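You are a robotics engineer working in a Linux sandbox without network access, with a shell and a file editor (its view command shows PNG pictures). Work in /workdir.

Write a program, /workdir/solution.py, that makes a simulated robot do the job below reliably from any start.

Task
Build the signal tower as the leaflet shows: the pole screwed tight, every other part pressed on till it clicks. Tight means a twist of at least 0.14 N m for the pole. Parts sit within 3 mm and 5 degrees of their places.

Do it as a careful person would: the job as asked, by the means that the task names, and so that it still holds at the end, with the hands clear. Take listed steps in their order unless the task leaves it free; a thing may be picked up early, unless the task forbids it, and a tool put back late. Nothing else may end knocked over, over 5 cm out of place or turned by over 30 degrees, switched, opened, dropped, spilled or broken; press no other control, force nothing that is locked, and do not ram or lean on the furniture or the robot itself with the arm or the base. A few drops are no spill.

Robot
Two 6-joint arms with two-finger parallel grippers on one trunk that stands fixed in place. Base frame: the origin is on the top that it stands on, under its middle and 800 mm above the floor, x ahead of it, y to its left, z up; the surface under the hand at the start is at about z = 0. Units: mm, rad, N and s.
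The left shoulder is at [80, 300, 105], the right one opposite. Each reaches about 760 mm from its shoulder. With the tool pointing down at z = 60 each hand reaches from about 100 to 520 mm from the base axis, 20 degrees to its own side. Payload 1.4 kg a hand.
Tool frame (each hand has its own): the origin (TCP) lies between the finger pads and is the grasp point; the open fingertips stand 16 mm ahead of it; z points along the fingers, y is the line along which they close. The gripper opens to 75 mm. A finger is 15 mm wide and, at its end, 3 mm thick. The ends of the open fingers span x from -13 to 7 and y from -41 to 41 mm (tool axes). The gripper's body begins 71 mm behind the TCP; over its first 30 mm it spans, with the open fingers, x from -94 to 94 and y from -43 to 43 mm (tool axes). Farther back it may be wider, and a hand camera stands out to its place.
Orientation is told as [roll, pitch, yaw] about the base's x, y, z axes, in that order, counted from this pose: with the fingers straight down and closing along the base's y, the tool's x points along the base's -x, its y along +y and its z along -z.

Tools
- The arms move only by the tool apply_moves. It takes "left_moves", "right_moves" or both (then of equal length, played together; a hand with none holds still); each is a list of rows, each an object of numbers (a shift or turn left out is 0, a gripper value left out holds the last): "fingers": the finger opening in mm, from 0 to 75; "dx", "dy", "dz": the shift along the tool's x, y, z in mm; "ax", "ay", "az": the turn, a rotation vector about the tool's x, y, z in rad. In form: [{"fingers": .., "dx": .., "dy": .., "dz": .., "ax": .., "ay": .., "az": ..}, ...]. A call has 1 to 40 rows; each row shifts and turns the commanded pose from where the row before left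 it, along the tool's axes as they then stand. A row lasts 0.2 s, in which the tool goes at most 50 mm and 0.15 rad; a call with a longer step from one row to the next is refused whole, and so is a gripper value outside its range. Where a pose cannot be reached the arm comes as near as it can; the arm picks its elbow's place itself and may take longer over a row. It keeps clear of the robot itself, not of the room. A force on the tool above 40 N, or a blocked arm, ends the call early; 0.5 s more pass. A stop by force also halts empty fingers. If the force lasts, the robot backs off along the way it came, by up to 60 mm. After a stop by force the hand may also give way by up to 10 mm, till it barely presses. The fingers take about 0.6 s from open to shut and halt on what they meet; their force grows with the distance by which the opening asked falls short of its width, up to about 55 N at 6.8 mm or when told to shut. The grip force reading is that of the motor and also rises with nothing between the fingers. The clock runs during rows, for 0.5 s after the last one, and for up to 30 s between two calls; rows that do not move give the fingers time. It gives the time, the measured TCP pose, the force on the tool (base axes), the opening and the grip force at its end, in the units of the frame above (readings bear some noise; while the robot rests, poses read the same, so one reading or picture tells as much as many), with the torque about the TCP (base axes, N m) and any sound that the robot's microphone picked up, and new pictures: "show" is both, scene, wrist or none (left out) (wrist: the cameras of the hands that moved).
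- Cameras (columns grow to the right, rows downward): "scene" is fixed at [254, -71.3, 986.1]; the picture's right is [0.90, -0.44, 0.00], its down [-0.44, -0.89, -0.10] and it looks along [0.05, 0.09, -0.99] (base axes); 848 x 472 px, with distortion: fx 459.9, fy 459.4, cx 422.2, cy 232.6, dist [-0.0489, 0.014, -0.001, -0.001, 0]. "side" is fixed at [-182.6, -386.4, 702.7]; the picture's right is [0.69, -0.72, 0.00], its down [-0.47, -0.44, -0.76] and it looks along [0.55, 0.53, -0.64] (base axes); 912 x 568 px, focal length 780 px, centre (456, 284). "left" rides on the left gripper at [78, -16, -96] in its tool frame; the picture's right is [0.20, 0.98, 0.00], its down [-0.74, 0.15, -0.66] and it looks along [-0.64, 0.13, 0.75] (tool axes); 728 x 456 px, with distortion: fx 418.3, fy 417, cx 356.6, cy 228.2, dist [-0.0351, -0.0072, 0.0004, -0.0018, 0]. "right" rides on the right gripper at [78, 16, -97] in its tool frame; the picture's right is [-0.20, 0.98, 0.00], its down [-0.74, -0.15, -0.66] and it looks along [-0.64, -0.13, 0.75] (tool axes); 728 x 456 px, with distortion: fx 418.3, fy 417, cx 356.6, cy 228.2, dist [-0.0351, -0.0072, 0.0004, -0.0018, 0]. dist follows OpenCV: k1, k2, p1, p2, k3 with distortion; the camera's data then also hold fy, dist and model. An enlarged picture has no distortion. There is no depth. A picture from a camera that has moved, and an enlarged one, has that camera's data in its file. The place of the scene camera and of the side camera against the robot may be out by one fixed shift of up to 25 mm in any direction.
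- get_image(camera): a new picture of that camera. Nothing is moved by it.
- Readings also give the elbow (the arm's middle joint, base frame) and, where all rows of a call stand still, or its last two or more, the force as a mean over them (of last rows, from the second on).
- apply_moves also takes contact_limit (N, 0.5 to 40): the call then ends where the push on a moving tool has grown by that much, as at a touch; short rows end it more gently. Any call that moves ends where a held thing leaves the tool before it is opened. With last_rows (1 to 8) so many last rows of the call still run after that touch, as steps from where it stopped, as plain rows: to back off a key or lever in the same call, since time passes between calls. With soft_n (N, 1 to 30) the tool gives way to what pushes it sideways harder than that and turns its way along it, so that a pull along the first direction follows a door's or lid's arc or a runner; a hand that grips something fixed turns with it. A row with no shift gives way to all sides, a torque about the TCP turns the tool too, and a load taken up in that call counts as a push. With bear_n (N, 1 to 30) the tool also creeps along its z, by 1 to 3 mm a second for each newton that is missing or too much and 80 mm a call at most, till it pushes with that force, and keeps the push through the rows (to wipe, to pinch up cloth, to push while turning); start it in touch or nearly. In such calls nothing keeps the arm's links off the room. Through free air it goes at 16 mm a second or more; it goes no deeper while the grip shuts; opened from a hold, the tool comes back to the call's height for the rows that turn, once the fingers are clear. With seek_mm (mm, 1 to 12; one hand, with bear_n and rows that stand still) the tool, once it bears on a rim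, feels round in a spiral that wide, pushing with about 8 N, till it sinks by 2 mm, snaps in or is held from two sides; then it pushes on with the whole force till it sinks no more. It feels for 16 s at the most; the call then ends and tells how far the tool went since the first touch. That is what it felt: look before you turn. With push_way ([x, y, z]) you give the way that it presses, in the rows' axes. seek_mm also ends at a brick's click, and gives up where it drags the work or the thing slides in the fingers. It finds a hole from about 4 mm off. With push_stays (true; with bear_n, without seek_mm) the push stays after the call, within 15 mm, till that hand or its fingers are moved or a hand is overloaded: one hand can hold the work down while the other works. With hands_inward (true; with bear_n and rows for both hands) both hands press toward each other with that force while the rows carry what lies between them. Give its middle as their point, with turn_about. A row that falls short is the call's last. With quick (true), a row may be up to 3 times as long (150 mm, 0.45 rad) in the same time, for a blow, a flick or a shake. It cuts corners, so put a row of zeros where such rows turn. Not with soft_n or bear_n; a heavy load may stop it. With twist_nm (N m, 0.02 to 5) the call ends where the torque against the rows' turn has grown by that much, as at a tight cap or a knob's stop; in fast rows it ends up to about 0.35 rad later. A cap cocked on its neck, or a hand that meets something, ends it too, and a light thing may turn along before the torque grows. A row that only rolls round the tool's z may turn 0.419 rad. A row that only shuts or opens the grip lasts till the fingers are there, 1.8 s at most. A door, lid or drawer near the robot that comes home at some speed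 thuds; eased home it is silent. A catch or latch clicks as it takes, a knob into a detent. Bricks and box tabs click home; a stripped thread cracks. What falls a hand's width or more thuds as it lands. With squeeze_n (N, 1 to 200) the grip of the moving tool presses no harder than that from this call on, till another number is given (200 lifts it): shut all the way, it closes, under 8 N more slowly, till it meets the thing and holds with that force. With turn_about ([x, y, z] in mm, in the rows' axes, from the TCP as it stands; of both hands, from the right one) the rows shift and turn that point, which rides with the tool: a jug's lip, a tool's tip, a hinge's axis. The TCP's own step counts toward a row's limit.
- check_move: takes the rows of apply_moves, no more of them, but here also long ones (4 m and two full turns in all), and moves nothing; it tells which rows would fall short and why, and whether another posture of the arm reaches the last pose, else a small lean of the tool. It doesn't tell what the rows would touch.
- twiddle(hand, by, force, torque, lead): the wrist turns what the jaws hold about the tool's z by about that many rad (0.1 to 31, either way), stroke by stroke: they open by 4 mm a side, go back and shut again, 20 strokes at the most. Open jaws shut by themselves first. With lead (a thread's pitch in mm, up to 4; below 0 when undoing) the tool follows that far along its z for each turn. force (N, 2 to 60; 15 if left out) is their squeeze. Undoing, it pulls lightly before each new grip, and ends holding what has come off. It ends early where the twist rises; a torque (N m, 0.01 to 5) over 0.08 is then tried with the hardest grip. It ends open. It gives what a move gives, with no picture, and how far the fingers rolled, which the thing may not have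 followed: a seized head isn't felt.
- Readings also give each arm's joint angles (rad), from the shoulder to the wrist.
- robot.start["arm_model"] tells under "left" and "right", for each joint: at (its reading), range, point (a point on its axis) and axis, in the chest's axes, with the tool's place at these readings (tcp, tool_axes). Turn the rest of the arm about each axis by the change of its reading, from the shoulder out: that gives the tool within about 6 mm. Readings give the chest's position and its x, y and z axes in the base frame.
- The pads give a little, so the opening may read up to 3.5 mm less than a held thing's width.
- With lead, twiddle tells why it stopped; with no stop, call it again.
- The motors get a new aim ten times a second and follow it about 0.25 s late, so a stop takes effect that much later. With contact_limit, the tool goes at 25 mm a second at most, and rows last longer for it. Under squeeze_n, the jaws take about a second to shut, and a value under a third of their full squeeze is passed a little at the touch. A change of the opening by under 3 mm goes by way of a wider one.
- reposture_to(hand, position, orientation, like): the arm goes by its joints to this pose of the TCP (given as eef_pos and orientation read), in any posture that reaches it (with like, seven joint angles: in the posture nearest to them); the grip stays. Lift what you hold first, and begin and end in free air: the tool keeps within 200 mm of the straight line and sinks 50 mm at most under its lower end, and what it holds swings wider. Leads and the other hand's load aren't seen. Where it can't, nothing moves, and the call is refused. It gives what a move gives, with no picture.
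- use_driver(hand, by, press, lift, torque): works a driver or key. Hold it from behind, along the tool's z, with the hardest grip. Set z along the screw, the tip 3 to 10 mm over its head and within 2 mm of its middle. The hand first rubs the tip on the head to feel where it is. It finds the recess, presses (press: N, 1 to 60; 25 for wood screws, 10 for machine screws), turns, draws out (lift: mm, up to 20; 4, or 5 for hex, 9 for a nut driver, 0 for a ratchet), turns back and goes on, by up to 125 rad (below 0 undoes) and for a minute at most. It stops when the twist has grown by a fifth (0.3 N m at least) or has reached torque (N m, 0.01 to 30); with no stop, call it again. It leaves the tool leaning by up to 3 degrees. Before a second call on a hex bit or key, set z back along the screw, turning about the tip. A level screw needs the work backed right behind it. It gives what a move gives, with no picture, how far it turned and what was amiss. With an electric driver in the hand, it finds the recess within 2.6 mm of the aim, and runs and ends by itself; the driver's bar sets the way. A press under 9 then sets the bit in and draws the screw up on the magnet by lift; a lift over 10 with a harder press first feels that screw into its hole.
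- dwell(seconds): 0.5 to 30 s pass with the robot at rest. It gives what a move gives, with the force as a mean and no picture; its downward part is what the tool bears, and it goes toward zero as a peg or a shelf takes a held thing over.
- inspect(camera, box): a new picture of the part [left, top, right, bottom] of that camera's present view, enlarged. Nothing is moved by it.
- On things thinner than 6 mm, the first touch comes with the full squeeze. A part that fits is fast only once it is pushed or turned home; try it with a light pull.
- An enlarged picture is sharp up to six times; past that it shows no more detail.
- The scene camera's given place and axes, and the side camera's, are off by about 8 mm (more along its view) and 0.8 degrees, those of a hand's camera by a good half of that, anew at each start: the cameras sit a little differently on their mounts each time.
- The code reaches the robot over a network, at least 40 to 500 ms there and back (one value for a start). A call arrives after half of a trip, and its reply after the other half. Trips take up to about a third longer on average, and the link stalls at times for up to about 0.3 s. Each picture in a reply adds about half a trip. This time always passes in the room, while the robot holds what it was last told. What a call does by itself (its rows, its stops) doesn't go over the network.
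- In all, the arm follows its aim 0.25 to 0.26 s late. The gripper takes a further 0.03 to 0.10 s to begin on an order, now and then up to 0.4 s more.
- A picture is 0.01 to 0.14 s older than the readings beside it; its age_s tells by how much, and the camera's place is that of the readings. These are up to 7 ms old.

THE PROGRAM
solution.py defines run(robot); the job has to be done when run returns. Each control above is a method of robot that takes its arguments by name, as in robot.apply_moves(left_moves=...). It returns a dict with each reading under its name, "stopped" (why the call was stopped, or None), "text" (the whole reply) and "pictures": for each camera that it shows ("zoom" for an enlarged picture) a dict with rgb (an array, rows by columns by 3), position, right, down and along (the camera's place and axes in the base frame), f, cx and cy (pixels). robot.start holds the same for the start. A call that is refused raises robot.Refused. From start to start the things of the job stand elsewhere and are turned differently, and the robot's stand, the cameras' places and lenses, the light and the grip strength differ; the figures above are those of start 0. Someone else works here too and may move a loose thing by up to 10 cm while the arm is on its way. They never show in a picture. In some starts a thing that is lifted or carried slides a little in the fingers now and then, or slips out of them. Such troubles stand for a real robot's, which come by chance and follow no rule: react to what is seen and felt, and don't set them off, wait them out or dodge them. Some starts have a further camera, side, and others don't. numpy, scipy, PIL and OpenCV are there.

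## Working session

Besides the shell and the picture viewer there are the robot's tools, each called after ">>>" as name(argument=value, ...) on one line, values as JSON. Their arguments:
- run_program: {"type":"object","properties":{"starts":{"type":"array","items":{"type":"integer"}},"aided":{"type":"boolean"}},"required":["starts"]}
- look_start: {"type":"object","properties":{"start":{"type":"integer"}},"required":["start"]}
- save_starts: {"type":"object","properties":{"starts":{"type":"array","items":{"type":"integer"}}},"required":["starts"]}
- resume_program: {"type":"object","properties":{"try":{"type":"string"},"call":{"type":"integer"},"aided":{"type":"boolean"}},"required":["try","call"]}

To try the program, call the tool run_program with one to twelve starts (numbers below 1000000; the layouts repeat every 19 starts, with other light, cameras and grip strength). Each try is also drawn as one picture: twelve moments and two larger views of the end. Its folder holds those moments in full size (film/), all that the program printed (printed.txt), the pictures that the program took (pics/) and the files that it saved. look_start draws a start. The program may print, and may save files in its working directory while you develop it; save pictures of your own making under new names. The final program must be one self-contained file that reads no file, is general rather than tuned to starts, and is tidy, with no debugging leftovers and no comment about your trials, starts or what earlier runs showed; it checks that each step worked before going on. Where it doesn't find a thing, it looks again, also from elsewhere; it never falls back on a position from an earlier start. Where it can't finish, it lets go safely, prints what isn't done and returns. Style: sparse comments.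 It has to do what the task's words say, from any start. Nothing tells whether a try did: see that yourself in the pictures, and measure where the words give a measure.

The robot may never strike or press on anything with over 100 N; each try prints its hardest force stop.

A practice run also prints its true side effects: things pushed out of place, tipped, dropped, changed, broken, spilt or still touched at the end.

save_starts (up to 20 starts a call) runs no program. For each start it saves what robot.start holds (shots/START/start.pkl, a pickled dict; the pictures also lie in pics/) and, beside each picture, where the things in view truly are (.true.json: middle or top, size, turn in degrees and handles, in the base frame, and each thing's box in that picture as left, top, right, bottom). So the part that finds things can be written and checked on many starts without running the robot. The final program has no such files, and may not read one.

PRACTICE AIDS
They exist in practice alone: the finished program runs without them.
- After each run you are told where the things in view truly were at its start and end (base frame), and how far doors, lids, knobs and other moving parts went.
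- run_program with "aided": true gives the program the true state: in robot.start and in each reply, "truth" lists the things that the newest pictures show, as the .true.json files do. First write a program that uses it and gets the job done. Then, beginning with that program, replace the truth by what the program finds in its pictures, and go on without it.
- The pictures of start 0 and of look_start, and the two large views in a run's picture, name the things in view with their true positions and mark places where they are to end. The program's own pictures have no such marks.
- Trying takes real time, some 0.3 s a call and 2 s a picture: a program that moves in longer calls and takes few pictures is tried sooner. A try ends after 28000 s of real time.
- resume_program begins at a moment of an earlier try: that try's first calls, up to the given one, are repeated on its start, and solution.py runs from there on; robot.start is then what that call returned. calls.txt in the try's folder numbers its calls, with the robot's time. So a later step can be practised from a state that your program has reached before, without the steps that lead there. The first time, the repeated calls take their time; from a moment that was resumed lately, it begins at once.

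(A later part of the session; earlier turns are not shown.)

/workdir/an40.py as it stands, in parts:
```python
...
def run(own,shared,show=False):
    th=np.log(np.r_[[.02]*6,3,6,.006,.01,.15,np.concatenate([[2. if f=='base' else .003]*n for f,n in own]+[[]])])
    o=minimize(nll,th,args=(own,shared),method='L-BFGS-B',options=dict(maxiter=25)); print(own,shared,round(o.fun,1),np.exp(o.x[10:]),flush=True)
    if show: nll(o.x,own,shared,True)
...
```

```bash
cd /workdir; cat src/f_plan.py src/xdev.py
```

```text
# ---------------------------------------------------------------- paths and grasps

# Balls that fill a finger (x, z, radius) and the rest of the left hand (x, y, z, radius), in the tool's frame.
FINGER_BALLS = np.array([(5, 14.5, 1.5), (0, 14.5, 1.5), (-5, 14.5, 1.5), (4, 7, 3), (-3, 7, 3), (-10, 7, 3),
                         (3, -2, 4.5), (-6, -2, 4.5), (-15, -2, 4.5), (2, -14, 7), (-12, -14, 7), (-25, -14, 7),
                         (0, -28, 10), (-18, -28, 10), (-36, -28, 10), (-2, -44, 14), (-28, -44, 14), (-54, -44, 14),
                         (-8, -60, 14), (-45, -60, 14), (-80, -60, 14)])
HAND_BALLS = np.array([(-44, 15, -98, 32), (-44, -15, -98, 32), (-5, 0, -98, 30), (-70, 0, -92, 26), (-44, 0, -135, 35),
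                       (35, -5, -120, 14), (60, -10, -118, 14), (88, -16, -107, 22)])
# Where a part's axis may cross the pads (x, z, cost), and at which of its heights.
PAD_POINTS = np.array([(0, 5, 0), (0, 10, .8), (-2, 11.5, 1.5), (2, 11.5, 1.5)])
GRIP_HEIGHTS = {POLE: (28, 38), TERMINAL: (17, 22), LAMP: (21, 24), LENS: (23, 29), COVER: (9, 11)}
BACK_OFF, HOPELESS, STROKE_STEP = 55., 60., 7.5


def clearance(world, arm, q, opening, without=None):
    """For postures q: the gaps of the hand's, the load's and the links' balls to obstacles, and to the table."""
    shoulder, elbow, wrist, cross, p, R = arm.chain.links(q)
    x, z, r = FINGER_BALLS.T
    balls = [np.c_[x, side * (opening / 2 + r), z, r] for side in (1, -1)] + [HAND_BALLS * [1, arm.side, 1, 1]]
    if arm.held and arm.held[0] is not without:
        shape, hold = arm.held[0].shape, arm.held[1]
        balls += [[(*hold.at(h), shape.radius * 1.15) for h in shape.height * np.array([.3, .7])]]
    balls = np.vstack(balls)
    X = p[..., None, :] + balls[:, :3] @ np.swapaxes(R, -1, -2)
    upper = unit(elbow - shoulder)[..., None, :]
    along = np.clip(((X - shoulder[..., None, :]) * upper).sum(-1, keepdims=True), 0, Chain.UPPER)
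    own = length(X - shoulder[..., None, :] - along * upper) - 42
    links = [cross, wrist, *(elbow + k * (wrist - elbow) for k in (0, .25, .5, .75)), (shoulder + elbow) / 2]
    X = np.concatenate([X, np.stack(links, -2)], -2)
    radii = np.r_[balls[:, 3], [45] * len(links)]
    gaps = world.gap(X, without)
    gaps[..., :len(balls)] = np.minimum(gaps[..., :len(balls)], own)
    return gaps - radii, X[..., 2] - radii


def shifted(arm, q, shift):
    """The posture with the TCP shifted, and the tool leaning outward no more than it must; None if there is none."""
    p, R = arm.pose(q)
    options = arm.joints(p + shift, rot(np.outer(np.radians(np.arange(0, 60, 3)), heading(q[0] - np.pi / 2))) @ R)
    options = options[arm.room(options) > .03]
    return options[0] if len(options) else None


def route(world, arm, goal):
    """Stations to a posture that keep off what is known, and above what may not be."""
    def detours(q):
        vias = [shifted(arm, q, up * UP - back * heading(q[0])) for up, back in zip(*grid((0, 40, 85, 140, 220), (0, 100)))]
        return np.array([q] + [via for via in vias[1:] if via is not None])

    def cost(a, b):
        path = np.linspace(a, b, 18)
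        gap, low = (d.min(-1) for d in clearance(world, arm, path, max(arm.opening, arm.grip)))
        tip = np.gradient(arm.pose(path)[0], axis=0)
        way = length(tip) + 6 * length(b - a)
        return (way * (1 + (np.maximum(35 - gap, 0) / 5) ** 2 + 500 * (np.minimum(gap, low) < 2))
                + length(tip[..., :2]) * np.maximum(CLUTTER_TOP - low, 0) / 3).sum(0)

    first, last = detours(arm.q), detours(goal)
    total = cost(first[:1], first)[:, None] + cost(first[:, None], last[None]) + cost(last, last[:1])
    i, j = np.unravel_index(total.argmin(), total.shape)
    return ([first[i]] if i else []) + ([last[j]] if j else []) + [goal]


def viewpoints(world, arm, target, distances, without=None):
    """Postures from which the hand's camera sees a point above the fingers, and their lines of sight."""
    lean, side, roll, distance = grid(np.radians(np.arange(-5, 62, 8)), np.radians(np.arange(-45, 46, 15)),
                                      np.radians(np.arange(-90, 91, 22.5)), distances)
    R = about(2, bearing(target - arm.chain.base)) @ about(1, -lean) @ about(0, side) @ about(2, roll) @ DOWN
    sight = R @ arm.mount[1] @ unit(np.array([0, -.26, 1]))
    q = arm.joints(target - distance[:, None] * sight - R @ arm.mount[0], R)
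    fine = arm.room(q) > .1
    q, sight, distance = q[fine], sight[fine], distance[fine]
    gaps, heights = clearance(world, arm, q, 75.)
    ray = target - sight[:, None] * np.linspace(60, distance, 8).T[..., None]
    fine = (gaps.min(-1) > 25) & (heights.min(-1) > CLUTTER_TOP - 10) & (world.gap(ray, without).min(-1) > 12)
    return q[fine], sight[fine]


def wide(part):
    """The opening with which the fingers come down around a part."""
    return 2 * part.shape.radius + 15


def holds_of(part):
    """The ways to hold a part, as poses in the tool's frame, and what speaks against each."""
    slant, point, height = grid(np.radians(np.arange(-130, 131, 10)), range(len(PAD_POINTS)), GRIP_HEIGHTS[part.shape])
    axis = np.c_[np.sin(slant), 0 * slant, -np.cos(slant)]
    x, z, cost = PAD_POINTS[point].T
    return Pose(np.c_[x, 0 * x, z] - height[:, None] * axis, axis), cost + (height - height.min()) / 20


def tool_poses(pose, holds, turns):
    """Tool poses, by hold and by turn about the part's axis, that put the held part in a pose."""
    level = unit(np.cross(pose.axis, UP + [1e-3, 0, 0]))
    outer = np.array([np.cross(level, pose.axis), level, pose.axis]).T @ about(2, turns)
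    across = unit(np.cross([0, 1, 0], holds.axis))
    inner = np.stack([across, np.cross(holds.axis, across), holds.axis], -2).reshape(-1, 1, 3, 3)
    R = outer @ inner
    return pose.p - (R @ holds.p.reshape(-1, 1, 3, 1))[..., 0], R


def grasp_costs(world, arm, part, p, R, rise):
    """How awkward and how tight each tool pose is, with room to back off and to lift by rise. Also gives the postures."""
    q = np.array([arm.joints(p + shift, R) for shift in (0, -BACK_OFF / 2 * R[..., 2], -BACK_OFF * R[..., 2], rise * UP)])
    room = arm.room(q).min(0)
    fine, cost = room > .04, np.full(room.shape, np.inf)
    gaps = np.minimum(*clearance(world, arm, q[:2, fine], wide(part), part))
    finger = np.interp(FINGER_BALLS[:, 1], [-40, 7], [14, 4])
    wanted = np.r_[finger, finger, [20] * (gaps.shape[-1] - 2 * len(finger))]
    cost[fine] = (3 * (np.maximum(1 - gaps / wanted, 0) ** 2).sum(-1).max(0) + 25 * (gaps.min((0, -1)) < -1)
                  + 3 * ramp(room[fine], .2, .04) ** 2 + .15 * (q[0, fine, 4:] ** 2).sum(-1))
    return cost, q[0]


def best_grasps(world, arm, part, pose, holds, step=15., rise=30.):
    """For each hold of a part in a pose: the least cost, and the posture that has it."""
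    cost, q = grasp_costs(world, arm, part, *tool_poses(pose, holds, np.radians(np.arange(0, 360, step))), rise)
    return cost.min(1), q[np.arange(len(q)), cost.argmin(1)]


def rise_over_tower(world, part):
    """How far over its seat a part is when it clears the tower's top."""
    return max(pose.p[2] + shape.height for shape, pose in world.tower()) - part.seat


def mounting_costs(world, arm, part, holds, step=15.):
    cost, q = best_grasps(world, arm, part, world.seat(part), holds, step, rise_over_tower(world, part) + 25)
    slant = np.degrees(np.arctan2(holds.axis[..., 0], -holds.axis[..., 2]))
    return cost + ((slant + 20) / 45) ** 2, q


def stagings(world, part):
    """Poses in which a part could be put down on a free bit of the table."""
    spots = np.transpose(grid(np.arange(200, 421, 20.), np.arange(-160, 261, 20.), [0.]))
    room = np.min([world.gap(spots + z * UP, part) for z in (2, 40)], 0)
    tower = length(spots - world.foot)
    merit = np.minimum(room, 70) + np.minimum(tower, 200) / 8 - length(spots - [300, 50, 0]) / 20
    poses = []
    for _ in range(2):
        spot = spots[merit.argmax()]
        merit[length(spots - spot) < 120] -= 100
        poses += [Pose(spot, UP)] + [Pose(spot + part.shape.radius * UP - part.shape.height / 2 * axis, axis)
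                                     for axis in heading(np.radians(np.arange(0, 360, 30)))]
    return poses


def plan_grasp(world, arms, part, pose, failed):
    """The best way to take a part to the tower: (arm, hold, posture, None), or with a pose to put it down in first."""
    holds, own = holds_of(part)
    picks = [best_grasps(world, arm, part, pose, holds) for arm in arms]
    picking = np.array([cost + own + sum(10 * ramp(length(q - other), .6, .2) for other in failed) for cost, q in picks])
    picking[np.isnan(picking)] = np.inf
    mounting = np.array([mounting_costs(world, arm, part, holds)[0] for arm in arms])
    plans = [(picking + mounting, None)]
    if plans[0][0].min() > 16:
        for staging in stagings(world, part):
            there = np.array([best_grasps(world, arm, part, staging, holds, 30. if staging.tilt < 45 else 180.)[0] for arm in arms])
            toll = 8 + 8 * (part.shape is (LAMP if staging.tilt < 45 else COVER))
            plans.append((picking + there + toll + min((there + own + mounting).min(), 40), staging))
    cost, staging = min(plans, key=lambda plan: plan[0].min())
    if cost.min() > 2 * HOPELESS:
        raise Setback("no hand can get at it")
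    a, h = np.unravel_index(cost.argmin(), cost.shape)
    return arms[a], Pose(holds.p[h], holds.axis[h]), picks[a][1][h], staging


def plan_strokes(world, arms, pole):
    """The arm, and its tool poses from the start to the end of the longest clockwise stroke around the pole."""
    slant = np.radians(np.arange(-40, 41, 10))
    axis = np.c_[np.sin(slant), 0 * slant, -np.cos(slant)]
    p, R = tool_poses(pole, Pose([0, 0, 5] - 34 * axis, axis), -np.radians(np.arange(0, 720, STROKE_STEP)))
    strokes = []
    for arm in arms:
        cost, q = grasp_costs(world, arm, STACK[0], p, R, 0.)
        steady = (np.maximum(cost[:, 1:], cost[:, :-1]) < 5) & (abs(np.diff(q, axis=1)).max(-1) < .3)
        for h, row in enumerate(steady):
            for run, in ndimage.find_objects(ndimage.label(row)[0]):
                span = slice(run.start, min(run.stop, run.start + 28) + 1)
                strokes.append((span.stop - span.start - 12 * abs(slant[h]), arm, p[h, span], R[h, span]))
    if not strokes:
        raise Setback("no hand has room to turn the pole")
    return max(strokes, key=lambda stroke: stroke[0])[1:]


# ======== development hooks
import builtins, pickle, time, traceback, sys
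np.set_printoptions(precision=1, suppress=True, linewidth=200)
_T = {}; _LOG = []; _B = []; _N = [0]
def trace(*a):
    with open('trace.txt', 'a') as f: builtins.print(*a, file=f)
def print(*a):
    builtins.print(*a); trace('!!!!', *a)
class _Count:
    def __init__(s, robot): s.r = robot; s.start = robot.start; s.Refused = robot.Refused
    def __getattr__(s, k):
        def f(**kw):
            _N[0] += 1; r = getattr(s.r, k)(**kw)
            for t in r.get('truth') or []: _T[t['name']] = t
            return r
        return f
def _caller(n=2):
    f = sys._getframe(n); out = []
    while f and len(out) < 2:
        if f.f_code.co_name not in ('glide', 'fingers', 'go', 'wrapped', '<genexpr>', '<lambda>', '<listcomp>'): out.append(f.f_code.co_name)
        f = f.f_back
    return '<'.join(out)
def _wrap(owner, name, after):
    old = owner[name] if isinstance(owner, dict) else getattr(owner, name)
    def wrapped(*a, **k):
        out = None; t = time.process_time()
        try:
            out = old(*a, **k); return out
        finally:
            try: after(out, time.process_time() - t, *a, **k)
            except Exception: trace(traceback.format_exc())
    owner.__setitem__(name, wrapped) if isinstance(owner, dict) else setattr(owner, name, wrapped)
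def _played(out, t, a, *r, **k):
    r = a.reply; h = a.name; p, R = a.pose()
    more = [l for l in r['text'].split('\n') if l and not l.startswith(('left_', 'right_', 'time_s', 'chest', 'left joints', 'right joints', 'truth', 'head'))]
    trace(f"  #{_N[0]} {r['time_s']:.0f}s {h[0]} {_caller(3)}", p, 'lag', np.round(1000 * (a.aim - a.read)).astype(int), 'F', r[h + '_wrist_force'], 'Mz', r[h + '_moment'][2], 'op', r[h + '_opening'], r[h + '_gripper_force'], r['stopped'] or '', more or '')
_wrap(Arm, 'play', _played)
_V = []
def _keep(v, tag):
    v.n = len(_V); _V.append(0); v.marks = []
    pickle.dump((tag, dict(rgb=cv2.imencode('.png', v.rgb)[1], f=v.f[0], fy=v.f[1], cx=v.c[0], cy=v.c[1]), v.t, v.R, v.extra), open('views.pkl', 'ab'))
def _looked(v, t, a, *r, **k):
    v.extra = dict(arm=a.name, q=a.q, read=a.read, pose=a.pose(), opening=a.opening, held=a.held and (a.held[0].name, a.held[1].p, a.held[1].axis), call=_N[0]); _keep(v, _caller(3))
_wrap(Arm, 'look', _looked)
def _topped(v, t, *a, **k): v.extra = dict(call=_N[0], truth=dict(_T)); _keep(v, 'top')
_wrap(globals(), 'top_view', _topped)
def _truth(part):
    t = _T.get({'foot': 'tower foot'}.get(part.name, part.name.replace(' lamp', ' plug-in lamp')))
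    return t and (np.array(t['centre']), t['tilt'])
def _mark(v, shape, pose):
    if hasattr(v, 'n'): pickle.dump((v.n, [k for k, s in globals().items() if s is shape and k.isupper()][0], pose.p, pose.axis), open('marks.pkl', 'ab'))
def _refound(out, t, v, part, pose, *a, **k):
    _mark(v, part.shape, out[0]); trace(f'    view {v.n} refind {part.name}', out[0].p - pose.p, f'turned {degrees_between(out[0].axis, pose.axis):.1f} share {out[1]:.2f} like {likeness(v, part, out[0]):.2f}')
_wrap(globals(), 'refind', _refound)
def _searched(out, t, v, part, *a, **k):
    if out and k.get('close'): _mark(v, part.shape, out[0][1]); trace(f'    view {v.n} search {part.name} {t:.1f}s', [(round(float(s), 2), round(float(p.tilt))) for s, p in out[:5]])
_wrap(globals(), 'search', _searched)
def _updated(out, t, w, v, parts):
    trace(f'  survey view {v.n} {t:.0f}s foot', w.foot, 'leaflet', w.leaflet[0], 'gain', np.round(w.gain, 3))
    for part, (s, pose) in w.leads.items(): _mark(v, part.shape, pose)
    trace('    ', ' | '.join(f'{part.name} {s:.2f} {w.real(pose.at(part.shape.height / 2))[:2].round().astype(int)} {pose.tilt:.0f}' for part, (s, pose) in w.leads.items()))
_wrap(World, 'update', _updated)
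def _inspected(out, t, b, part, guess):
    trace('  inspect', part.name, out and (out.at(part.shape.height / 2), round(out.tilt), out.at(part.shape.height / 2) - guess.at(part.shape.height / 2)), 'truth', _truth(part))
_wrap(Builder, 'inspect', _inspected)
def _slant(h): return round(float(np.degrees(np.arctan2(h.axis[0], -h.axis[2]))), 1)
def _planned(out, t, w, arms, part, pose, failed):
    if out:
        arm, hold, q, st = out; trace(f'  plan {part.name} {t:.1f}s', arm.name, 'slant', _slant(hold), hold.p, 'q', np.degrees(q).round(), 'pick', best_grasps(w, arm, part, pose, hold)[0], 'mount', mounting_costs(w, arm, part, hold)[0], st and ('staging', st.p, st.axis))
_wrap(globals(), 'plan_grasp', _planned)
_oldhold = Builder.check_hold
def check_hold(b, arm):
    part, h0 = arm.held; _oldhold(b, arm); h1 = arm.held[1]
    trace(f'    view {len(_V) - 1} hold', h1.at(part.shape.height / 2) - h0.at(part.shape.height / 2), 'slant', _slant(h0), '->', _slant(h1), 'y', h1.p[1].round(1))
    P = h1.out_of(*arm.pose()); pickle.dump((len(_V) - 1, [k for k, s in globals().items() if s is part.shape and k.isupper()][0], P.p, P.axis), open('marks.pkl', 'ab'))
Builder.check_hold = check_hold
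def _calibrated(f, t, arms, sight, tips, foot):
    res = [Pose(seen.p * [1, 1, a.zoom], seen.axis).out_of(*a.camera(read + a.offsets)) for a, read, seen in sight]
    trace(f'  calibrated {t:.1f}s foot', f, 'truth', _truth(BASE), 'n', len(sight), 'rms', np.sqrt(np.mean([(r.p - f) ** 2 for r in res], 0)), np.degrees(np.sqrt(np.mean([r.axis[:2] ** 2 for r in res]))).round(2))
    for a in arms: trace('    ', a.name, np.degrees(a.offsets), a.mount_error[:3], np.degrees(a.mount_error[3:]), round(a.zoom, 3))
_wrap(globals(), 'calibrate', _calibrated)
def _stroked(out, t, *a):
    if out: trace('  strokes', out[0].name, 7.5 * (len(out[1]) - 1), 'deg, lean', degrees_between(-out[2][0][:, 2], UP).round())
_wrap(globals(), 'plan_strokes', _stroked)
_run = run
def run(robot):
    t = time.time()
    try: _run(_Count(robot))
    except Exception: trace(traceback.format_exc()); raise
    finally: trace('END calls', _N[0], 'cpu', round(time.process_time()), 'real', round(time.time() - t))
```

```bash
cd /workdir; cat src/g_build.py
```

```text
# ---------------------------------------------------------------- the job

PARKED = np.array([1.55, -.25, 1.75, .9, 0, 0])
POLE_UNSCREWED, FREE_TWIST, TIGHT = 5.3, .03, .17


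class Builder:
    def __init__(self, robot):
        self.robot = robot
        self.arms = [Arm(robot, "left"), Arm(robot, "right")]
        self.world = World(self.arms)
        self.failed_grasps, self.on_tower, self.upset = [], False, False

    def go(self, arm, q, fingers=None):
        """To a posture through free air, with the other arm out of the way."""
        for other in self.arms:
            if other is not arm:
                self.park(other)
        arm.play(route(self.world, arm, q), fingers)
        arm.synchronise()

    def park(self, arm):
        goal = PARKED * [arm.side, 1, 1, 1, 1, 1] + arm.offsets
        if abs(arm.q - goal).max() > .1:
            arm.play(route(self.world, arm, goal))
            arm.synchronise()

    def survey(self):
        for arm in sorted(self.arms, key=lambda arm: -arm.pose()[0][2]):
            self.park(arm)
        in_hand = [arm.held[0] for arm in self.arms if arm.held]
        self.world.update(top_view(self.robot), [part for part in STACK if part not in self.world.built + in_hand])
        if BASE not in self.world.leads:
            raise Setback("the foot is not in sight")

    # ------------------------------------------------------------ calibration

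    def calibrate(self):
        """Both hands look at the foot from many sides; that shows how their true poses differ from the read ones."""
        world, sightings, tips = self.world, [], {}
        self.survey()
        before = world.leads[BASE][1].p
        for arm in self.arms:
            seen, tips[arm.name] = self.tour(arm)
            sightings += seen
        self.survey()
        if length(world.leads[BASE][1].p - before) > 4:
            raise Setback("the foot was moved")
        world.foot = calibrate(self.arms, sightings, tips, world.foot)
        world.register(before, world.foot)

    def tour(self, arm, count=7):
        postures, sights = viewpoints(self.world, arm, self.world.foot + 10 * UP, (230, 290, 370))
        postures = postures[sights[:, 2] < -.45]
        if len(postures) < count:
            raise Setback("the foot can't be looked at")
        spread = postures * [3, 2, 2, 1.5, 1.3, .7]
        chosen = [length(spread - spread.mean(0)).argmin()]
        while len(chosen) < count:
            chosen.append(length(spread[:, None] - spread[chosen]).min(1).argmax())
        sightings, tips, foot = [], [], Pose(self.world.foot, UP)
        while chosen:
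            nearest = chosen.pop(abs(postures[chosen] - arm.q).max(1).argmin())
            self.go(arm, postures[nearest], 75)
            view = arm.look()
            pose, share = refind(view, BASE, foot, 85, (-20, -10, 0, 10, 20), reach=4)
            in_hand = View(dict(rgb=view.rgb, f=view.f[0], fy=view.f[1], cx=view.c[0], cy=view.c[1]), *arm.mount)
            tips.append(find_tips(in_hand, 75.))
            if share > .5:
                view = arm.look(pose.at(10), 72)
                pose, share = fit(view, FOOT, pose)
            if share > .6:
                sightings.append((arm, arm.read, pose.within(view.t, view.R)))
        if len(sightings) < count - 2:
            raise Setback("the foot is not where it was")
        tip = np.median([tip for tip, _ in sorted(tips, key=lambda found: -found[1])[:3]], 0)
        return sightings, [(tip - arm.mount[0]) @ arm.mount[1]] * 3

    # ------------------------------------------------------------ finding and taking a part

    def inspect(self, part, guess):
        """Looks at a part closely, from up to three sides. Gives its pose, or None if it isn't there."""
        shape, views, poses = part.shape, [], []
        for _ in range(3):
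            middle, options = guess.at(shape.height / 2), []
            for arm in self.arms:
                q, sight = viewpoints(self.world, arm, middle, (190, 230, 290), part)
                cost = (2 * abs(sight[:, 2] + .78) + 4 * ramp(abs(sight @ guess.axis), .3 if guess.tilt > 60 else .78, 1)
                        + length(arm.pose(q)[0] - middle) / 100 + .3 * length(q[:, 4:]) + .5 * length(q - arm.q)
                        + sum(5 * ramp(sight @ unit(middle - view.t), .75, 1) for view in views))
                options += [(c, arm, posture) for c, posture in zip(cost, q)]
            if not options:
                return None
            _, arm, q = min(options, key=lambda option: option[0])
            self.go(arm, q, 75)
            view = arm.look(middle, shape.radius + 40)
            view.blockers += [solid(*below) for below in self.world.tower()[1:]]
            views.append(view)
            spot = middle - resting_height(shape, guess.axis) * UP
            found = search(view, part, [spot], 32, (0, 20, 45, 70, 90, 180), 5, close=True)
            poses += [pose for _, pose in found[:4] if abs((pose.at(shape.height / 2) - middle)[2]) < 30]
            if not poses:
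                return None
            scores = np.array([[likeness(v, part, fit(v, shape, pose, 2., spread=(2, 2, 2), tilt_spread=.5)[0]) for v in views]
                               for pose in poses]).mean(1) + [.03 * pose.axis[2] for pose in poses]
            best, guess = scores.max(), poses[scores.argmax()]
            rival = max([score for score, pose in zip(scores, poses) if degrees_between(pose.axis, guess.axis) > 12], default=0)
            if best < .4:
                return None
            if best > .6 and best - rival > .07 and abs(unit(middle - view.t) @ guess.axis) < .9:
                break
        return guess if best > .5 else None

    def sweep(self, part):
        """Looks over the table with the hands' cameras, first where the tower hides it from above."""
        world, half = self.world, part.shape.height / 2
        spots = [world.foot + [20, 90, 0], world.foot + [20, -90, 0], *np.transpose(grid((400., 220.), (280, 60, -160), [0]))]
        for spot in spots:
            options = [(sight[2] + .1 * length(q - arm.q), arm, q) for arm in self.arms
                       for q, sight in zip(*viewpoints(world, arm, spot, (300, 380)))]
            if options:
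                _, arm, q = min(options, key=lambda option: option[0])
                self.go(arm, q, 75)
                view = arm.look()
                view.blockers += [solid(*below) for below in world.tower()[1:]]
                for score, guess in search_all(view, part, thorough=True)[:1]:
                    pose = score > .35 and world.gap(guess.at(half), part) > -10 and self.inspect(part, guess)
                    if pose:
                        return pose

    def locate(self, part):
        world, half = self.world, part.shape.height / 2
        if self.on_tower:
            self.on_tower = False
            pose = self.inspect(part, Pose(world.seat(part).at(4), UP))
            if pose:
                return pose
        _, lead = world.leads.get(part, (0, None))
        pose = lead and self.inspect(part, Pose(world.real(lead.p), lead.axis))
        if pose:
            world.register(lead.at(half), pose.at(half))
            return pose
        world.leads.pop(part, None)
        world.misses.append((part, lead.at(half) if lead else np.zeros(3)))
        pose = sum(missed is part for missed, _ in world.misses) % 3 == 0 and self.sweep(part)
        if not pose:
            raise Setback("it is not in sight")
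        return pose

    def pick(self, arm, part, pose, hold, q):
        shape, (p, R) = part.shape, arm.pose(q)
        self.go(arm, arm.joints(p - BACK_OFF * R[:, 2], R), wide(part))
        view = arm.look(pose.at(shape.height / 2), shape.height / 2 + shape.radius + 5)
        found, _ = refind(view, part, pose, 10, prior=pose, spread=(5, 5, 2), tilt_spread=2.)
        if likeness(view, part, found) < .3:
            raise Setback("it is no longer there")
        R = turn_between(pose.axis, found.axis) @ R
        p = found.p - R @ hold.p
        self.failed_grasps.append(q)
        arm.glide(p - 25 * R[:, 2], R, 1.5, step=12.)
        if arm.glide(p, R, 1.) > 3:
            raise Setback("the fingers met something")
        arm.fingers(0, squeeze_n=200)
        arm.fingers(0)
        if not arm.grips(shape):
            raise Setback("the grasp missed")
        arm.held = part, found.within(*arm.pose())
        self.world.leads.pop(part, None)
        arm.glide(p + 30 * UP, R)
        self.check_hold(arm)
        self.failed_grasps.pop()

    def check_hold(self, arm):
        """Measures how the part sits in the fingers now."""
        (part, hold), (p, R) = arm.held, arm.pose()
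        shape, expected = part.shape, hold.out_of(p, R)
        if not arm.grips(shape):
            raise Setback("it slipped out")
        view = arm.look(expected.at(shape.height / 2), shape.height / 2 + shape.radius + 5)
        starts = [expected, climb(view, part, slide(view, part, [expected], 14)[0][1])]
        poses = [fit(view, shape, start, prior=expected, spread=(4, 4, 4), tilt_spread=8.)[0] for start in starts]
        hold = max(poses, key=lambda pose: likeness(view, part, pose) + .03 * (pose is poses[0])).within(p, R)
        axis = unit(hold.axis * [1, 0, 1])
        arm.held = part, Pose(hold.at(shape.height / 2) - shape.height / 2 * axis, axis)

    def let_go(self, arm, opening):
        arm.fingers(opening)
        arm.held = None
        self.back_off(arm)

    def back_off(self, arm):
        p, R = arm.pose()
        for shift in ([40 * UP] if arm.held else []) + [-BACK_OFF * R[:, 2], -BACK_OFF / 2 * R[:, 2]]:
            if arm.room(arm.line(p + shift, R)).min() > -.01:
                return arm.glide(p + shift, R, step=12.)

    def put_down(self, arm, poses):
        part, hold = arm.held
        cost, q, pose = min(((*best_grasps(self.world, arm, part, pose, hold), pose) for pose in poses), key=lambda o: o[0][0])
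        if cost[0] > HOPELESS:
            raise Setback("there is no place to put it down")
        p, R = arm.pose(q[0])
        self.go(arm, arm.joints(p + 30 * UP, R))
        arm.glide(p - .5 * UP, R, 1.5, step=4.)
        self.let_go(arm, wide(part))
        return pose

    def fetch(self, part):
        """Takes a part so that it can go on the tower, if need be by putting it down the right way round first."""
        pose = self.locate(part)
        for _ in range(4):
            arm, hold, q, staging = plan_grasp(self.world, self.arms, part, pose, self.failed_grasps)
            self.pick(arm, part, pose, hold, q)
            if staging is None:
                return arm
            pose = self.inspect(part, self.put_down(arm, [staging]))
            if pose is None:
                raise Setback("it rolled away")
        raise Setback("it can't be turned the right way round")

    # ------------------------------------------------------------ putting a part on

    def sight_tower(self, arm, p, R):
        """From near a tool pose: measures where the tower stands, by its topmost wide part."""
        world = self.world
        anchor = [part for part in world.built if part.shape.radius > 20][-1]
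        seat, above = world.seat(anchor), world.tower()[world.built.index(anchor) + 1:]

        def blockers(q):
            held = [(arm.held[0].shape, arm.held[1].out_of(*arm.pose(q)))] if arm.held else []
            return [solid(*thing, 2.) for thing in above + held]

        def merit(shift):
            q = arm.joints(p + shift, R)
            if arm.room(q) < .02 or np.min(clearance(world, arm, q, arm.grip if not arm.held else arm.opening)) < 3:
                return -9 - length(shift)
            eye = arm.eye(q)
            eye.blockers += blockers(q)
            return min(eye.share_seen(anchor.shape, seat), .7) - length(shift) / 250

        level = unit(np.cross(R[:, 1], UP))
        shift = max((a * level + b * R[:, 1] + c * UP for a, b, c in zip(*grid((0, -30, 30, -60, 60), (0, -40, 40), (0, 20)))), key=merit)
        self.go(arm, arm.joints(p + shift, R))
        if arm.held:
            self.check_hold(arm)
        view = arm.look(seat.at(anchor.shape.height / 2), anchor.shape.radius + 25)
        view.blockers += blockers(arm.q)
        pose, share = refind(view, anchor, seat, 20, prior=seat, spread=(15, 15, 1.5), tilt_spread=.5)
        if share < .45:
            raise Setback("the tower is not where it was")
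        world.foot = pose.at(anchor.shape.height / 2) * [1, 1, 0]

    def mount(self, arm):
        """Sets the held part on the tower and presses until it clicks; the pole is only set on its stud."""
        world, (part, hold) = self.world, arm.held
        cost, q = mounting_costs(world, arm, part, hold, 5.)
        if cost[0] > HOPELESS / 2:
            self.put_down(arm, stagings(world, part))
            raise Setback("it sits badly in the fingers")
        (p, R), rise = arm.pose(q[0]), rise_over_tower(world, part)
        self.sight_tower(arm, p + (rise + 18) * UP, R)
        hold, seat, clicks = arm.held[1], world.seat(part), arm.clicks
        R = turn_between(R @ hold.axis, UP) @ R
        p = seat.at(POLE_UNSCREWED * (part.shape is POLE)) - R @ hold.p
        self.on_tower = True
        arm.glide(p + (rise + 12) * UP, R, step=12.)
        arm.glide(p + (rise + 3 - POLE_UNSCREWED * (part.shape is POLE)) * UP, R, .7)
        arm.glide(p, R, step=3.)

        def press(force, aside=0.):
            arm.play([arm.loaded(arm.joints(p + aside, R), seat.p, -force * UP)], step=12.)
            return (arm.pose()[0] - p)[2]

        def clicked():
            return arm.clicks > clicks

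        if not clicked() and press(3) > 3:
            for aside in [radius * way for radius in (3, 6) for way in heading(np.arange(0, 6, 1.05))]:
                if press(3, aside) < 3 or clicked():
                    break
            else:
                raise Setback("it doesn't go in")
        if part.shape is not POLE:
            if not any(clicked() or press(force) < -3 for force in (6, 9, 12, 16, 20, 25, 25)) or not clicked():
                raise Setback("it doesn't click")
        world.built.append(part)
        self.on_tower = False
        arm.play([arm.q])
        self.let_go(arm, wide(part))

    def screw(self):
        """Turns the pole stroke by stroke. The squeeze is such that the fingers slip before the thread could strip."""
        world, pole = self.world, STACK[0]
        arm, p, R = plan_strokes(world, self.arms, Pose(world.seat(pole).at(POLE_UNSCREWED / 2), UP))
        middle, before = len(p) // 2, world.foot
        arm.grip = wide(pole)
        self.sight_tower(arm, p[middle] - BACK_OFF * R[middle, :, 2], R[middle])
        p = p + world.foot - before
        arm.glide(p[middle] - BACK_OFF * R[middle, :, 2], R[middle], step=12.)
        arm.glide(p[middle], R[middle], 1.)
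        way = arm.joints(p, R)
        pressing = [arm.loaded(q, world.seat(pole).p, -4 * UP) for q in way]
        at, twists, tight = middle, [], False
        while not tight and len(twists) * 2 * STROKE_STEP < 6 * 360:
            arm.play(way[at::-1])
            arm.synchronise()
            arm.glide(p[0], R[0], 1.)
            arm.fingers(0, squeeze_n=34 if len(twists) * 2 * STROKE_STEP < 4 * 360 else 50)
            arm.fingers(0)
            if not arm.grips(POLE):
                raise Setback("the fingers missed the pole")
            for at in range(2, len(way), 2):
                arm.play(pressing[at - 1:at + 1])
                twists.append(arm.reply[arm.name + "_moment"][2])
                tight = len(twists) > 1 and min(twists[-2:]) > FREE_TWIST + TIGHT
                if tight:
                    break
            arm.play([arm.q])
            arm.fingers(wide(pole))
        arm.play(way[at:middle:1 if at < middle else -1].tolist() + [way[middle]])
        self.back_off(arm)
        if not tight:
            raise Setback("the pole doesn't get tight")

    # ------------------------------------------------------------ the whole job

    def recover(self):
        """After a setback: opens hands that hold nothing, and brings the arms into free air."""
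        for arm in self.arms:
            if abs(arm.q[0]) < 1.4:
                if arm.held and not arm.grips(arm.held[0].shape):
                    arm.held = None
                if not arm.held:
                    arm.fingers(min(75, max(arm.grip, arm.opening + 15)))
                self.back_off(arm)

    def add(self, part):
        if part not in self.world.built:
            self.survey()
            self.mount(next((arm for arm in self.arms if arm.held), None) or self.fetch(part))

    def stand_clear(self):
        for arm in self.arms:
            if arm.held:
                self.put_down(arm, stagings(self.world, arm.held[0]))
        for arm in self.arms:
            self.park(arm)

    def persist(self, name, step, tries):
        self.failed_grasps = []
        for _ in range(tries):
            try:
                if self.upset:
                    self.upset = False
                    self.recover()
                step()
                return True
            except (Setback, self.robot.Refused) as setback:
                print(f"{name}: {setback}")
                self.upset = True
        return False

    def build(self):
        steps = [("finding the foot", self.calibrate, 4)]
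        steps += [(f"putting on the {part.name}", lambda part=part: self.add(part), 8) for part in STACK]
        steps.insert(2, ("screwing the pole tight", self.screw, 3))
        while steps and self.persist(*steps[0]):
            steps.pop(0)
        self.persist("standing clear", self.stand_clear, 3)
        print("Not done: " + ", ".join(name for name, _, _ in steps) if steps else "The tower is built.")


def run(robot):
    Builder(robot).build()
```

```bash
cd /workdir; cat an34.py; echo ------; cat an39.py; echo ------; cat an40.py; cat lib.py; cat see.py; cat tr.sh
```

```text
from see import *
D=pickle.load(open('cal2.pkl','rb'))
for d,(s,rows,f0,f1) in D.items():
    V=views(d); txt=[]
    for r in rows:
        v=getview(V[r['n']]); P=r['seen'].out_of(v.t,v.R); u=find_screws(v,P); r['rays']=(u-v.c)/v.f; r['f']=v.f[0]
        # pnp
        X=v.on_level(u,19.5)-P.p; a=bearing(X); yaw=np.angle(np.exp(4j*a).sum())/4; k=np.round((a-yaw)/(np.pi/2)).astype(int)%4
        def m(x): return np.r_[(v.project(P.p+x[:3]+SCREWS[k]@(rot(np.r_[x[3:5],0])@about(2,yaw+x[5])).T)-u).ravel(),x[:3]/100,x[3:]]
        o=least_squares(m,np.zeros(6)); r['k']=k; r['yaw']=yaw+o.x[5]; r['pnp']=Pose(P.p+o.x[:3],rot(np.r_[o.x[3:5],0])@UP).within(v.t,v.R); r['rms']=np.sqrt((o.fun[:-6]**2).sum()/max(1,2*len(u)-6))
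        txt.append(f"{len(u)}:{r['rms']:.1f}")
    print(s,*txt)
pickle.dump(D,open('cal3.pkl','wb'))
------
from an35 import *
from an37 import resid, fitone
# linearised model comparison: marginal likelihood with per-run and shared parameters
def torques(arm,q,m=(0.6,0.8,1.2)):
    sh,el,wr,cr,p,R=arm.chain.links(q); tau=np.zeros(6)
    for mass,com,upto in ((1.0,cr+R@np.array([10,0,60.]),6),(.4,(wr+cr)/2,4),(1.0,(el+wr)/2,3),(1.4,(sh+el)/2,2)):
        tau[:upto]+=-9.81*mass*arm.chain.jacobian(q,com)[2,:upto]/1000
    return tau
blocks=[]
for s,name,arm,R_,F,yaw in data:
    x=fitone(arm,R_,F,yaw,{}).x
    def f(x,G={},RR=R_):
        o=resid(arm,RR,F,yaw,x,G); return o.reshape(len(RR),-1)
    r0=f(x); J=np.stack([(f(x+1e-5*np.eye(20)[i])-r0)/1e-5 for i in range(20)],-1)   # view,8,20
    q=np.array([r['read'] for r in R_]); lag=np.array([r['lag'] for r in R_]); tau=np.array([torques(arm,qq) for qq in q])
    Jq=J[...,:6]
    feats=dict(base=J[...,13:16],grav=Jq*tau[:,None],gain=Jq*q[:,None],sin=np.concatenate([Jq*np.sin(q)[:,None],Jq*np.cos(q)[:,None]],-1),
       sin2=np.concatenate([Jq*np.sin(2*q)[:,None],Jq*np.cos(2*q)[:,None]],-1),
       lag=Jq*np.tanh(lag/3)[:,None],gsign=Jq*np.tanh(tau/.1)[:,None],geom=np.stack([(f(x,{'r':45.01})-r0)/.01,(f(x,{'z':19.51})-r0)/.01],-1),
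       noise=np.concatenate([Jq*(np.arange(len(q))==i)[:,None,None] for i in range(len(q))],-1))
    blocks.append(dict(y=-(r0-J@x).ravel(),J=J.reshape(-1,20),feats={k:v.reshape(r0.size,-1) for k,v in feats.items()},s=s,name=name,n=len(q)))
pickle.dump(blocks,open('blocks.pkl','wb'))
------
import pickle,numpy as np,sys
from scipy.optimize import minimize
np.set_printoptions(precision=4,suppress=True,linewidth=170)
B=pickle.load(open(sys.argv[1] if len(sys.argv)>1 else 'blocks.pkl','rb'))
def nll(th,own,shared,show=False):
    e=np.exp(th); sd=np.r_[e[0:6],e[6],e[6],e[7],[e[8]]*3,e[9],[.001]*3,.3,.3,.001,.005]; tot=0; A=0; b=0; k=11
    for bl in B:
        C=(bl['J']*sd**2)@bl['J'].T+e[10]**2*np.eye(len(bl['y'])); k=11
        for f,n in own:
            X=bl['feats'][f]; w=np.resize(e[k:k+n],X.shape[1]); k+=n; C=C+(X*w**2)@X.T
        L=np.linalg.cholesky(C); y=np.linalg.solve(L,bl['y']); tot+=.5*y@y+np.log(np.diag(L)).sum()
        X=np.linalg.solve(L,np.hstack([bl['feats'][f] for f in shared])); A=A+X.T@X; b=b+X.T@y
    A=A+1e-3*np.eye(len(A)); z=np.linalg.solve(A,b)
    if show: print('   shared',z,'\n     +-',np.sqrt(np.diag(np.linalg.inv(A)))); print('   sd',e)
    return tot-.5*b@z
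def run(own,shared,show=False):
    th=np.log(np.r_[[.02]*6,3,6,.006,.01,.15,np.concatenate([[2. if f=='base' else .003]*n for f,n in own]+[[]])])
    o=minimize(nll,th,args=(own,shared),method='L-BFGS-B',options=dict(maxiter=25)); print(own,shared,round(o.fun,1),np.exp(o.x[10:]),flush=True)
    if show: nll(o.x,own,shared,True)
if __name__=='__main__':
    run([('noise',1)],['geom'],True)
    for f in ('grav','gain','lag','gsign','base','sin'): run([('noise',1)],['geom',f],True)
    for f in ('grav','gain','lag','gsign','base','sin','sin2'): run([('noise',1),(f,1)],['geom'])
import glob
for f in sorted(glob.glob('/workdir/src/[a-w]_*.py')): exec(compile(open(f).read(),f,'exec'),globals())
from tools import *
np.set_printoptions(precision=2,suppress=True,linewidth=170)
def draw(view,shape,pose,im=None,col=(0,255,255),z=1,step=None):
    im=cv2.resize(view.rgb,None,fx=z,fy=z,interpolation=cv2.INTER_CUBIC) if im is None else im
    X,T=view.outline(shape,pose,step or max(.5,5/view.scale(pose.p)/z)); X=X[view.sees(X)]
    for u in view.project(X):
        x,y=np.round((u+.5)*z-.5).astype(int); im[max(y,0):y+2,max(x,0):x+2]=col
    return im
# usage: see.py RUNDIR n1 n2 ... [-c cols] [-z scale]  -> v/see.png
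import sys; from lib import *
def views(d):
    out=[]; f=open(d+'/views.pkl','rb')
    while True:
        try: out.append(pickle.load(f))
        except Exception: return out
def marks(d):
    out={}; f=open(d+'/marks.pkl','rb')
    while True:
        try: n,s,p,a=pickle.load(f); out.setdefault(n,[]).append((globals()[s],Pose(p,a)))
        except Exception: return out
def getview(rec):
    tag,pic,t,R,extra=rec; pic=dict(pic); pic['rgb']=cv2.imdecode(pic['rgb'],1); v=View(pic,t,R); v.extra=extra; v.tag=tag
    if 'pose' in extra:
        (p,Rt),o=extra['pose'],extra['opening']; v.blockers=[lambda X: in_fingers((X-p)@Rt,o,1.5)]
    return v
def rundir(k): return glob.glob(f'/workdir/runs/{int(k):03d}_*')[0] if '_' not in str(k) else glob.glob('/workdir/runs/%03d_start%s'%(int(k.split('_')[0]),k.split('_')[1]))[0]
if __name__=='__main__':
    a=sys.argv[1:]; cols,z,plain=2,1.,False
    if '-c' in a: i=a.index('-c'); cols=int(a[i+1]); del a[i:i+2]
    if '-z' in a: i=a.index('-z'); z=float(a[i+1]); del a[i:i+2]
    if '-p' in a: a.remove('-p'); plain=True
    ims=[]
    for x in a:
        if x.startswith('r'): d=rundir(x[1:]); V,M=views(d),marks(d); name=x; continue
        n=int(x); v=getview(V[n]); im=v.rgb.copy()
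        for sh,pose in ([] if plain else M.get(n,[])): draw(v,sh,pose,im)
        cv2.putText(im,f'{name} {n} {v.tag}',(4,18),0,.6,(255,0,255),2); ims.append(im)
    sheet(ims,cols,'/workdir/v/see.png',z)
#!/bin/bash
# tr.sh RUN START [from-pattern] [n]
f=$(ls -d runs/$(printf %03d $1)_start$2)/trace.txt
if [ -n "$3" ]; then grep -m1 -n -- "$3" $f | cut -d: -f1 | { read n; sed -n "$((n-${5:-0})),$((n+${4:-40}))p" $f; }; else cat $f; fi | sed -E 's/ +/ /g; s/\[ /[/g; s/ \]/]/g' | cut -c1-${W:-190}
```

```bash
cd /workdir; cat an35.py; echo -----; cat an37.py; echo ----; cat an30.py; export OMP_NUM_THREADS=1 OPENBLAS_NUM_THREADS=1; cat > an41.py <<'E'
from an40 import *
run([('noise',1),('base',3)],['geom'],True)
run([('noise',1),('base',3)],['geom','gain'],True)
run([('noise',1),('base',3)],['geom','grav'],True)
run([('noise',1),('base',3)],['geom','grav','lag'],True)
run([('noise',6),('base',3)],['geom','grav','gain','lag','base'],True)
run([('noise',1),('base',3),('grav',1)],['geom','grav'],False)
run([('noise',1),('base',3),('gain',1)],['geom','grav'],False)
run([('noise',1),('base',3),('sin',1)],['geom','grav'],False)
run([('noise',1),('base',3),('lag',1)],['geom','grav'],False)
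run([('noise',1),('base',3),('gsign',1)],['geom','grav'],False)
E
time python an41.py
```

```text
from lib import *
import sys
D=pickle.load(open('cal3.pkl','rb'))
class Fake:
    def __init__(s,st): s.start=st
data=[]
for d,(s,rows,f0,f1) in D.items():
    rb=Fake(load(s)); T=truth(s)['tower foot']
    for name in ('left','right'):
        arm=Arm(rb,name); R_=[r for r in rows if r['arm']==name and r['rms']<.6 and len(r['k'])==4 and len(set(r['k']))==4]
        data.append((s,name,arm,R_,np.array([*f0[:2],0]),np.radians(T.get('turn',T.get('turn_deg',0)) if 'yaw' not in T else T['yaw'])))
if __name__=='__main__':
  print(T)
  for s,name,arm,R_,F,yaw in data:
    print(s,name,arm.chain.base,arm.mount[0].round(1),len(R_))
-----
from an35 import *
import sys
def model(arm,r,x,G):
    q=r['read']; dq=x[:6].copy()
    sh,el,wr,cr,p,R=arm.chain.links(q); out=heading(q[0])
    com=cr+R@np.array([10,0,70.]); J=arm.chain.jacobian(q,com)
    tau=-J[2]*G.get('m',0)/1000   # gravity torque of the hand
    dq+=tau*G.get('c',np.zeros(6))
    dq+=G.get('b',np.zeros(6))*np.tanh(r['lag']/3)
    return arm.camera(q+dq,x[6:12])
def resid(arm,R_,F,yaw,x,G):
    o=[]
    for r in R_:
        t,C=model(arm,r,x,G); t=t+x[13:16]
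        k=r['k']+int(np.round((r['yaw']-yaw)/(np.pi/2)))
        X=F+x[16:19]*[1,1,0]+(G.get('r',45)*heading(k*np.pi/2+yaw+x[19]))+G.get('z',19.5)*UP; c=(X-t)@C
        o.append(((c[:,:2]/c[:,2:]*(1+x[12])-r['rays'])*c[:,2:]))
    return np.array(o)
def fitone(arm,R_,F,yaw,G,base=.01,x0=None):
    def m(x):
        o=resid(arm,R_,F,yaw,x,G); mean=o.mean(1,keepdims=True)
        return np.r_[(mean/.7).ravel(),((o-mean)/.15).ravel(),x[:6]/.04,x[6:12]/[4,4,7,.008,.008,.008],x[12]/.02,x[13:16]/base,x[16:19]/.3,x[19]/.005]
    o=least_squares(m,np.zeros(20) if x0 is None else x0,x_scale='jac'); return o
if __name__=='__main__':
  for s,name,arm,R_,F,yaw in data:
    o=fitone(arm,R_,F,yaw,{}); x=o.x; e=resid(arm,R_,F,yaw,x,{}); o2=fitone(arm,R_,F,yaw,{},5.)
    print(s,name[0],len(R_),np.degrees(x[:6]).round(1),x[6:9].round(1),np.degrees(x[9:12]).round(1),x[12].round(3),'rms',np.sqrt((e.mean(1)**2).mean()).round(2),np.sqrt(((e-e.mean(1,keepdims=True))**2).mean()).round(2),'cost',round(o.cost),round(o2.cost),o2.x[13:16].round(1))
----
# extract foot sightings of calibration tours -> cal2.pkl
from see import *
import re
out={}
for d in sorted(glob.glob('runs/01[89]_*')):
    V,M=views(d),marks(d); s=int(d.split('start')[1]); rows=[]
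    lag={int(m[1]):np.array(m[2].split(),float) for m in re.finditer(r'#(\d+) .*? lag \[(.*?)\]',open(d+'/trace.txt').read())}
    T=[r[4]['truth'] for r in V if r[0]=='top']
    for n,rec in enumerate(V):
        if rec[0].startswith('tour') and n in M:
            e=rec[4]
            if V[n+1][0].startswith('tour') and n+1 not in M:
                v=getview(V[n+1]); pose,share=fit(v,FOOT,M[n][0][1]); like=likeness(v,BASE,pose)
                rows.append(dict(n=n+1,arm=e['arm'],read=v.extra['read'],seen=pose.within(v.t,v.R),share=share,like=like,lag=lag[max(k for k in lag if k<e['call'])],t=v.t,R=v.R))
            else: print(d,n,'no zoom')
    out[d]=(s,rows,T[0]['tower foot']['centre'],T[1]['tower foot']['centre'])
    print(d,len(rows),out[d][2:],np.round([r['share'] for r in rows],2))
pickle.dump(out,open('cal2.pkl','wb'))
[('noise', 1), ('base', 3)] ['geom'] -214.9 [0.0657 0.0041 6.7251 2.467  0.4625]
   shared [-1.2457  1.7943] 
     +- [0.0777 0.2635]
   sd [0.0097 0.0008 0.0011 0.0284 0.0357 0.0328 2.7315 6.585  0.0044 0.0038 0.0657 0.0041 6.7251 2.467  0.4625]
[('noise', 1), ('base', 3)] ['geom', 'gain'] -279.0 [0.0671 0.0035 6.6071 2.47   0.1923]
   shared [-1.2153  2.545   0.0031  0.0006 -0.0012 -0.0066  0.0074 -0.0006] 
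     +- [0.0743 0.4785 0.0008 0.0011 0.0007 0.0014 0.0007 0.0003]
   sd [0.01   0.0025 0.0004 0.0311 0.0365 0.0328 2.7623 6.6385 0.0045 0.0032 0.0671 0.0035 6.6071 2.47   0.1923]
[('noise', 1), ('base', 3)] ['geom', 'grav'] -271.6 [0.0667 0.0036 6.6961 2.4616 0.3776]
   shared [-1.2814  1.4664  0.     -0.0001  0.0005  0.0054 -0.0139  0.0121] 
     +- [ 0.0816  0.5231 31.6228  0.0001  0.0004  0.0012  0.0014  0.0084]
   sd [0.01   0.0019 0.001  0.029  0.0363 0.0337 2.7427 6.5565 0.0047 0.0043 0.0667 0.0036 6.6961 2.4616 0.3776]
[('noise', 1), ('base', 3)] ['geom', 'grav', 'lag'] -299.0 [0.0679 0.0033 6.6871 2.5059 0.2085]
   shared [-1.2825  2.0932  0.     -0.      0.0002  0.006  -0.0111  0.0022 -0.0026 -0.0012 -0.001  -0.0008  0.0014 -0.0012] 
     +- [ 0.0802  0.5128 31.6228  0.0001  0.0004  0.0013  0.0016  0.0092  0.0005  0.0005  0.0005  0.0006  0.0005  0.0005]
   sd [0.0101 0.0024 0.0007 0.0283 0.0365 0.033  2.7566 6.6336 0.0047 0.0031 0.0679 0.0033 6.6871 2.5059 0.2085]
[('noise', 6), ('base', 3)] ['geom', 'grav', 'gain', 'lag', 'base'] -376.1 [0.0697 0.0017 0.0029 0.0033 0.0003 0.0034 0.0038 6.6188 2.9566 0.4251]
   shared [-1.5078  1.2494  0.     -0.0013  0.0057  0.004   0.0096  0.0176  0.0044  0.008  -0.0112 -0.0064  0.0103  0.0002 -0.0028 -0.001   0.     -0.0004  0.001  -0.0009  0.4146
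 -0.1062 -1.2493] 
     +- [ 0.0812 22.3626 31.6228  0.0002  0.0009  0.0015  0.0082  0.0136  0.0008  0.0021  0.0018  0.0022  0.0044  0.0006  0.0003  0.0005  0.0005  0.0004  0.0005  0.0006  1.4606
  0.6871 22.3626]
   sd [0.0097 0.0025 0.0012 0.0291 0.0363 0.0325 2.7609 6.4263 0.0043 0.0014 0.0697 0.0017 0.0029 0.0033 0.0003 0.0034 0.0038 6.6188 2.9566 0.4251]
[('noise', 1), ('base', 3), ('grav', 1)] ['geom', 'grav'] -271.6 [0.0663 0.0035 6.4977 2.4237 0.432  0.0002]
[('noise', 1), ('base', 3), ('gain', 1)] ['geom', 'grav'] -271.5 [0.0668 0.0035 6.7967 2.5608 0.4455 0.0003]
[('noise', 1), ('base', 3), ('sin', 1)] ['geom', 'grav'] -271.8 [0.0668 0.0035 6.6951 2.4541 0.3433 0.0012]
[('noise', 1), ('base', 3), ('lag', 1)] ['geom', 'grav'] -272.9 [0.0669 0.0034 6.6639 2.4327 0.3886 0.001 ]
[('noise', 1), ('base', 3), ('gsign', 1)] ['geom', 'grav'] -272.0 [0.0666 0.0035 6.6166 2.4273 0.3908 0.0009]
real	0m49.593s
user	0m49.300s
sys	0m0.132s
```

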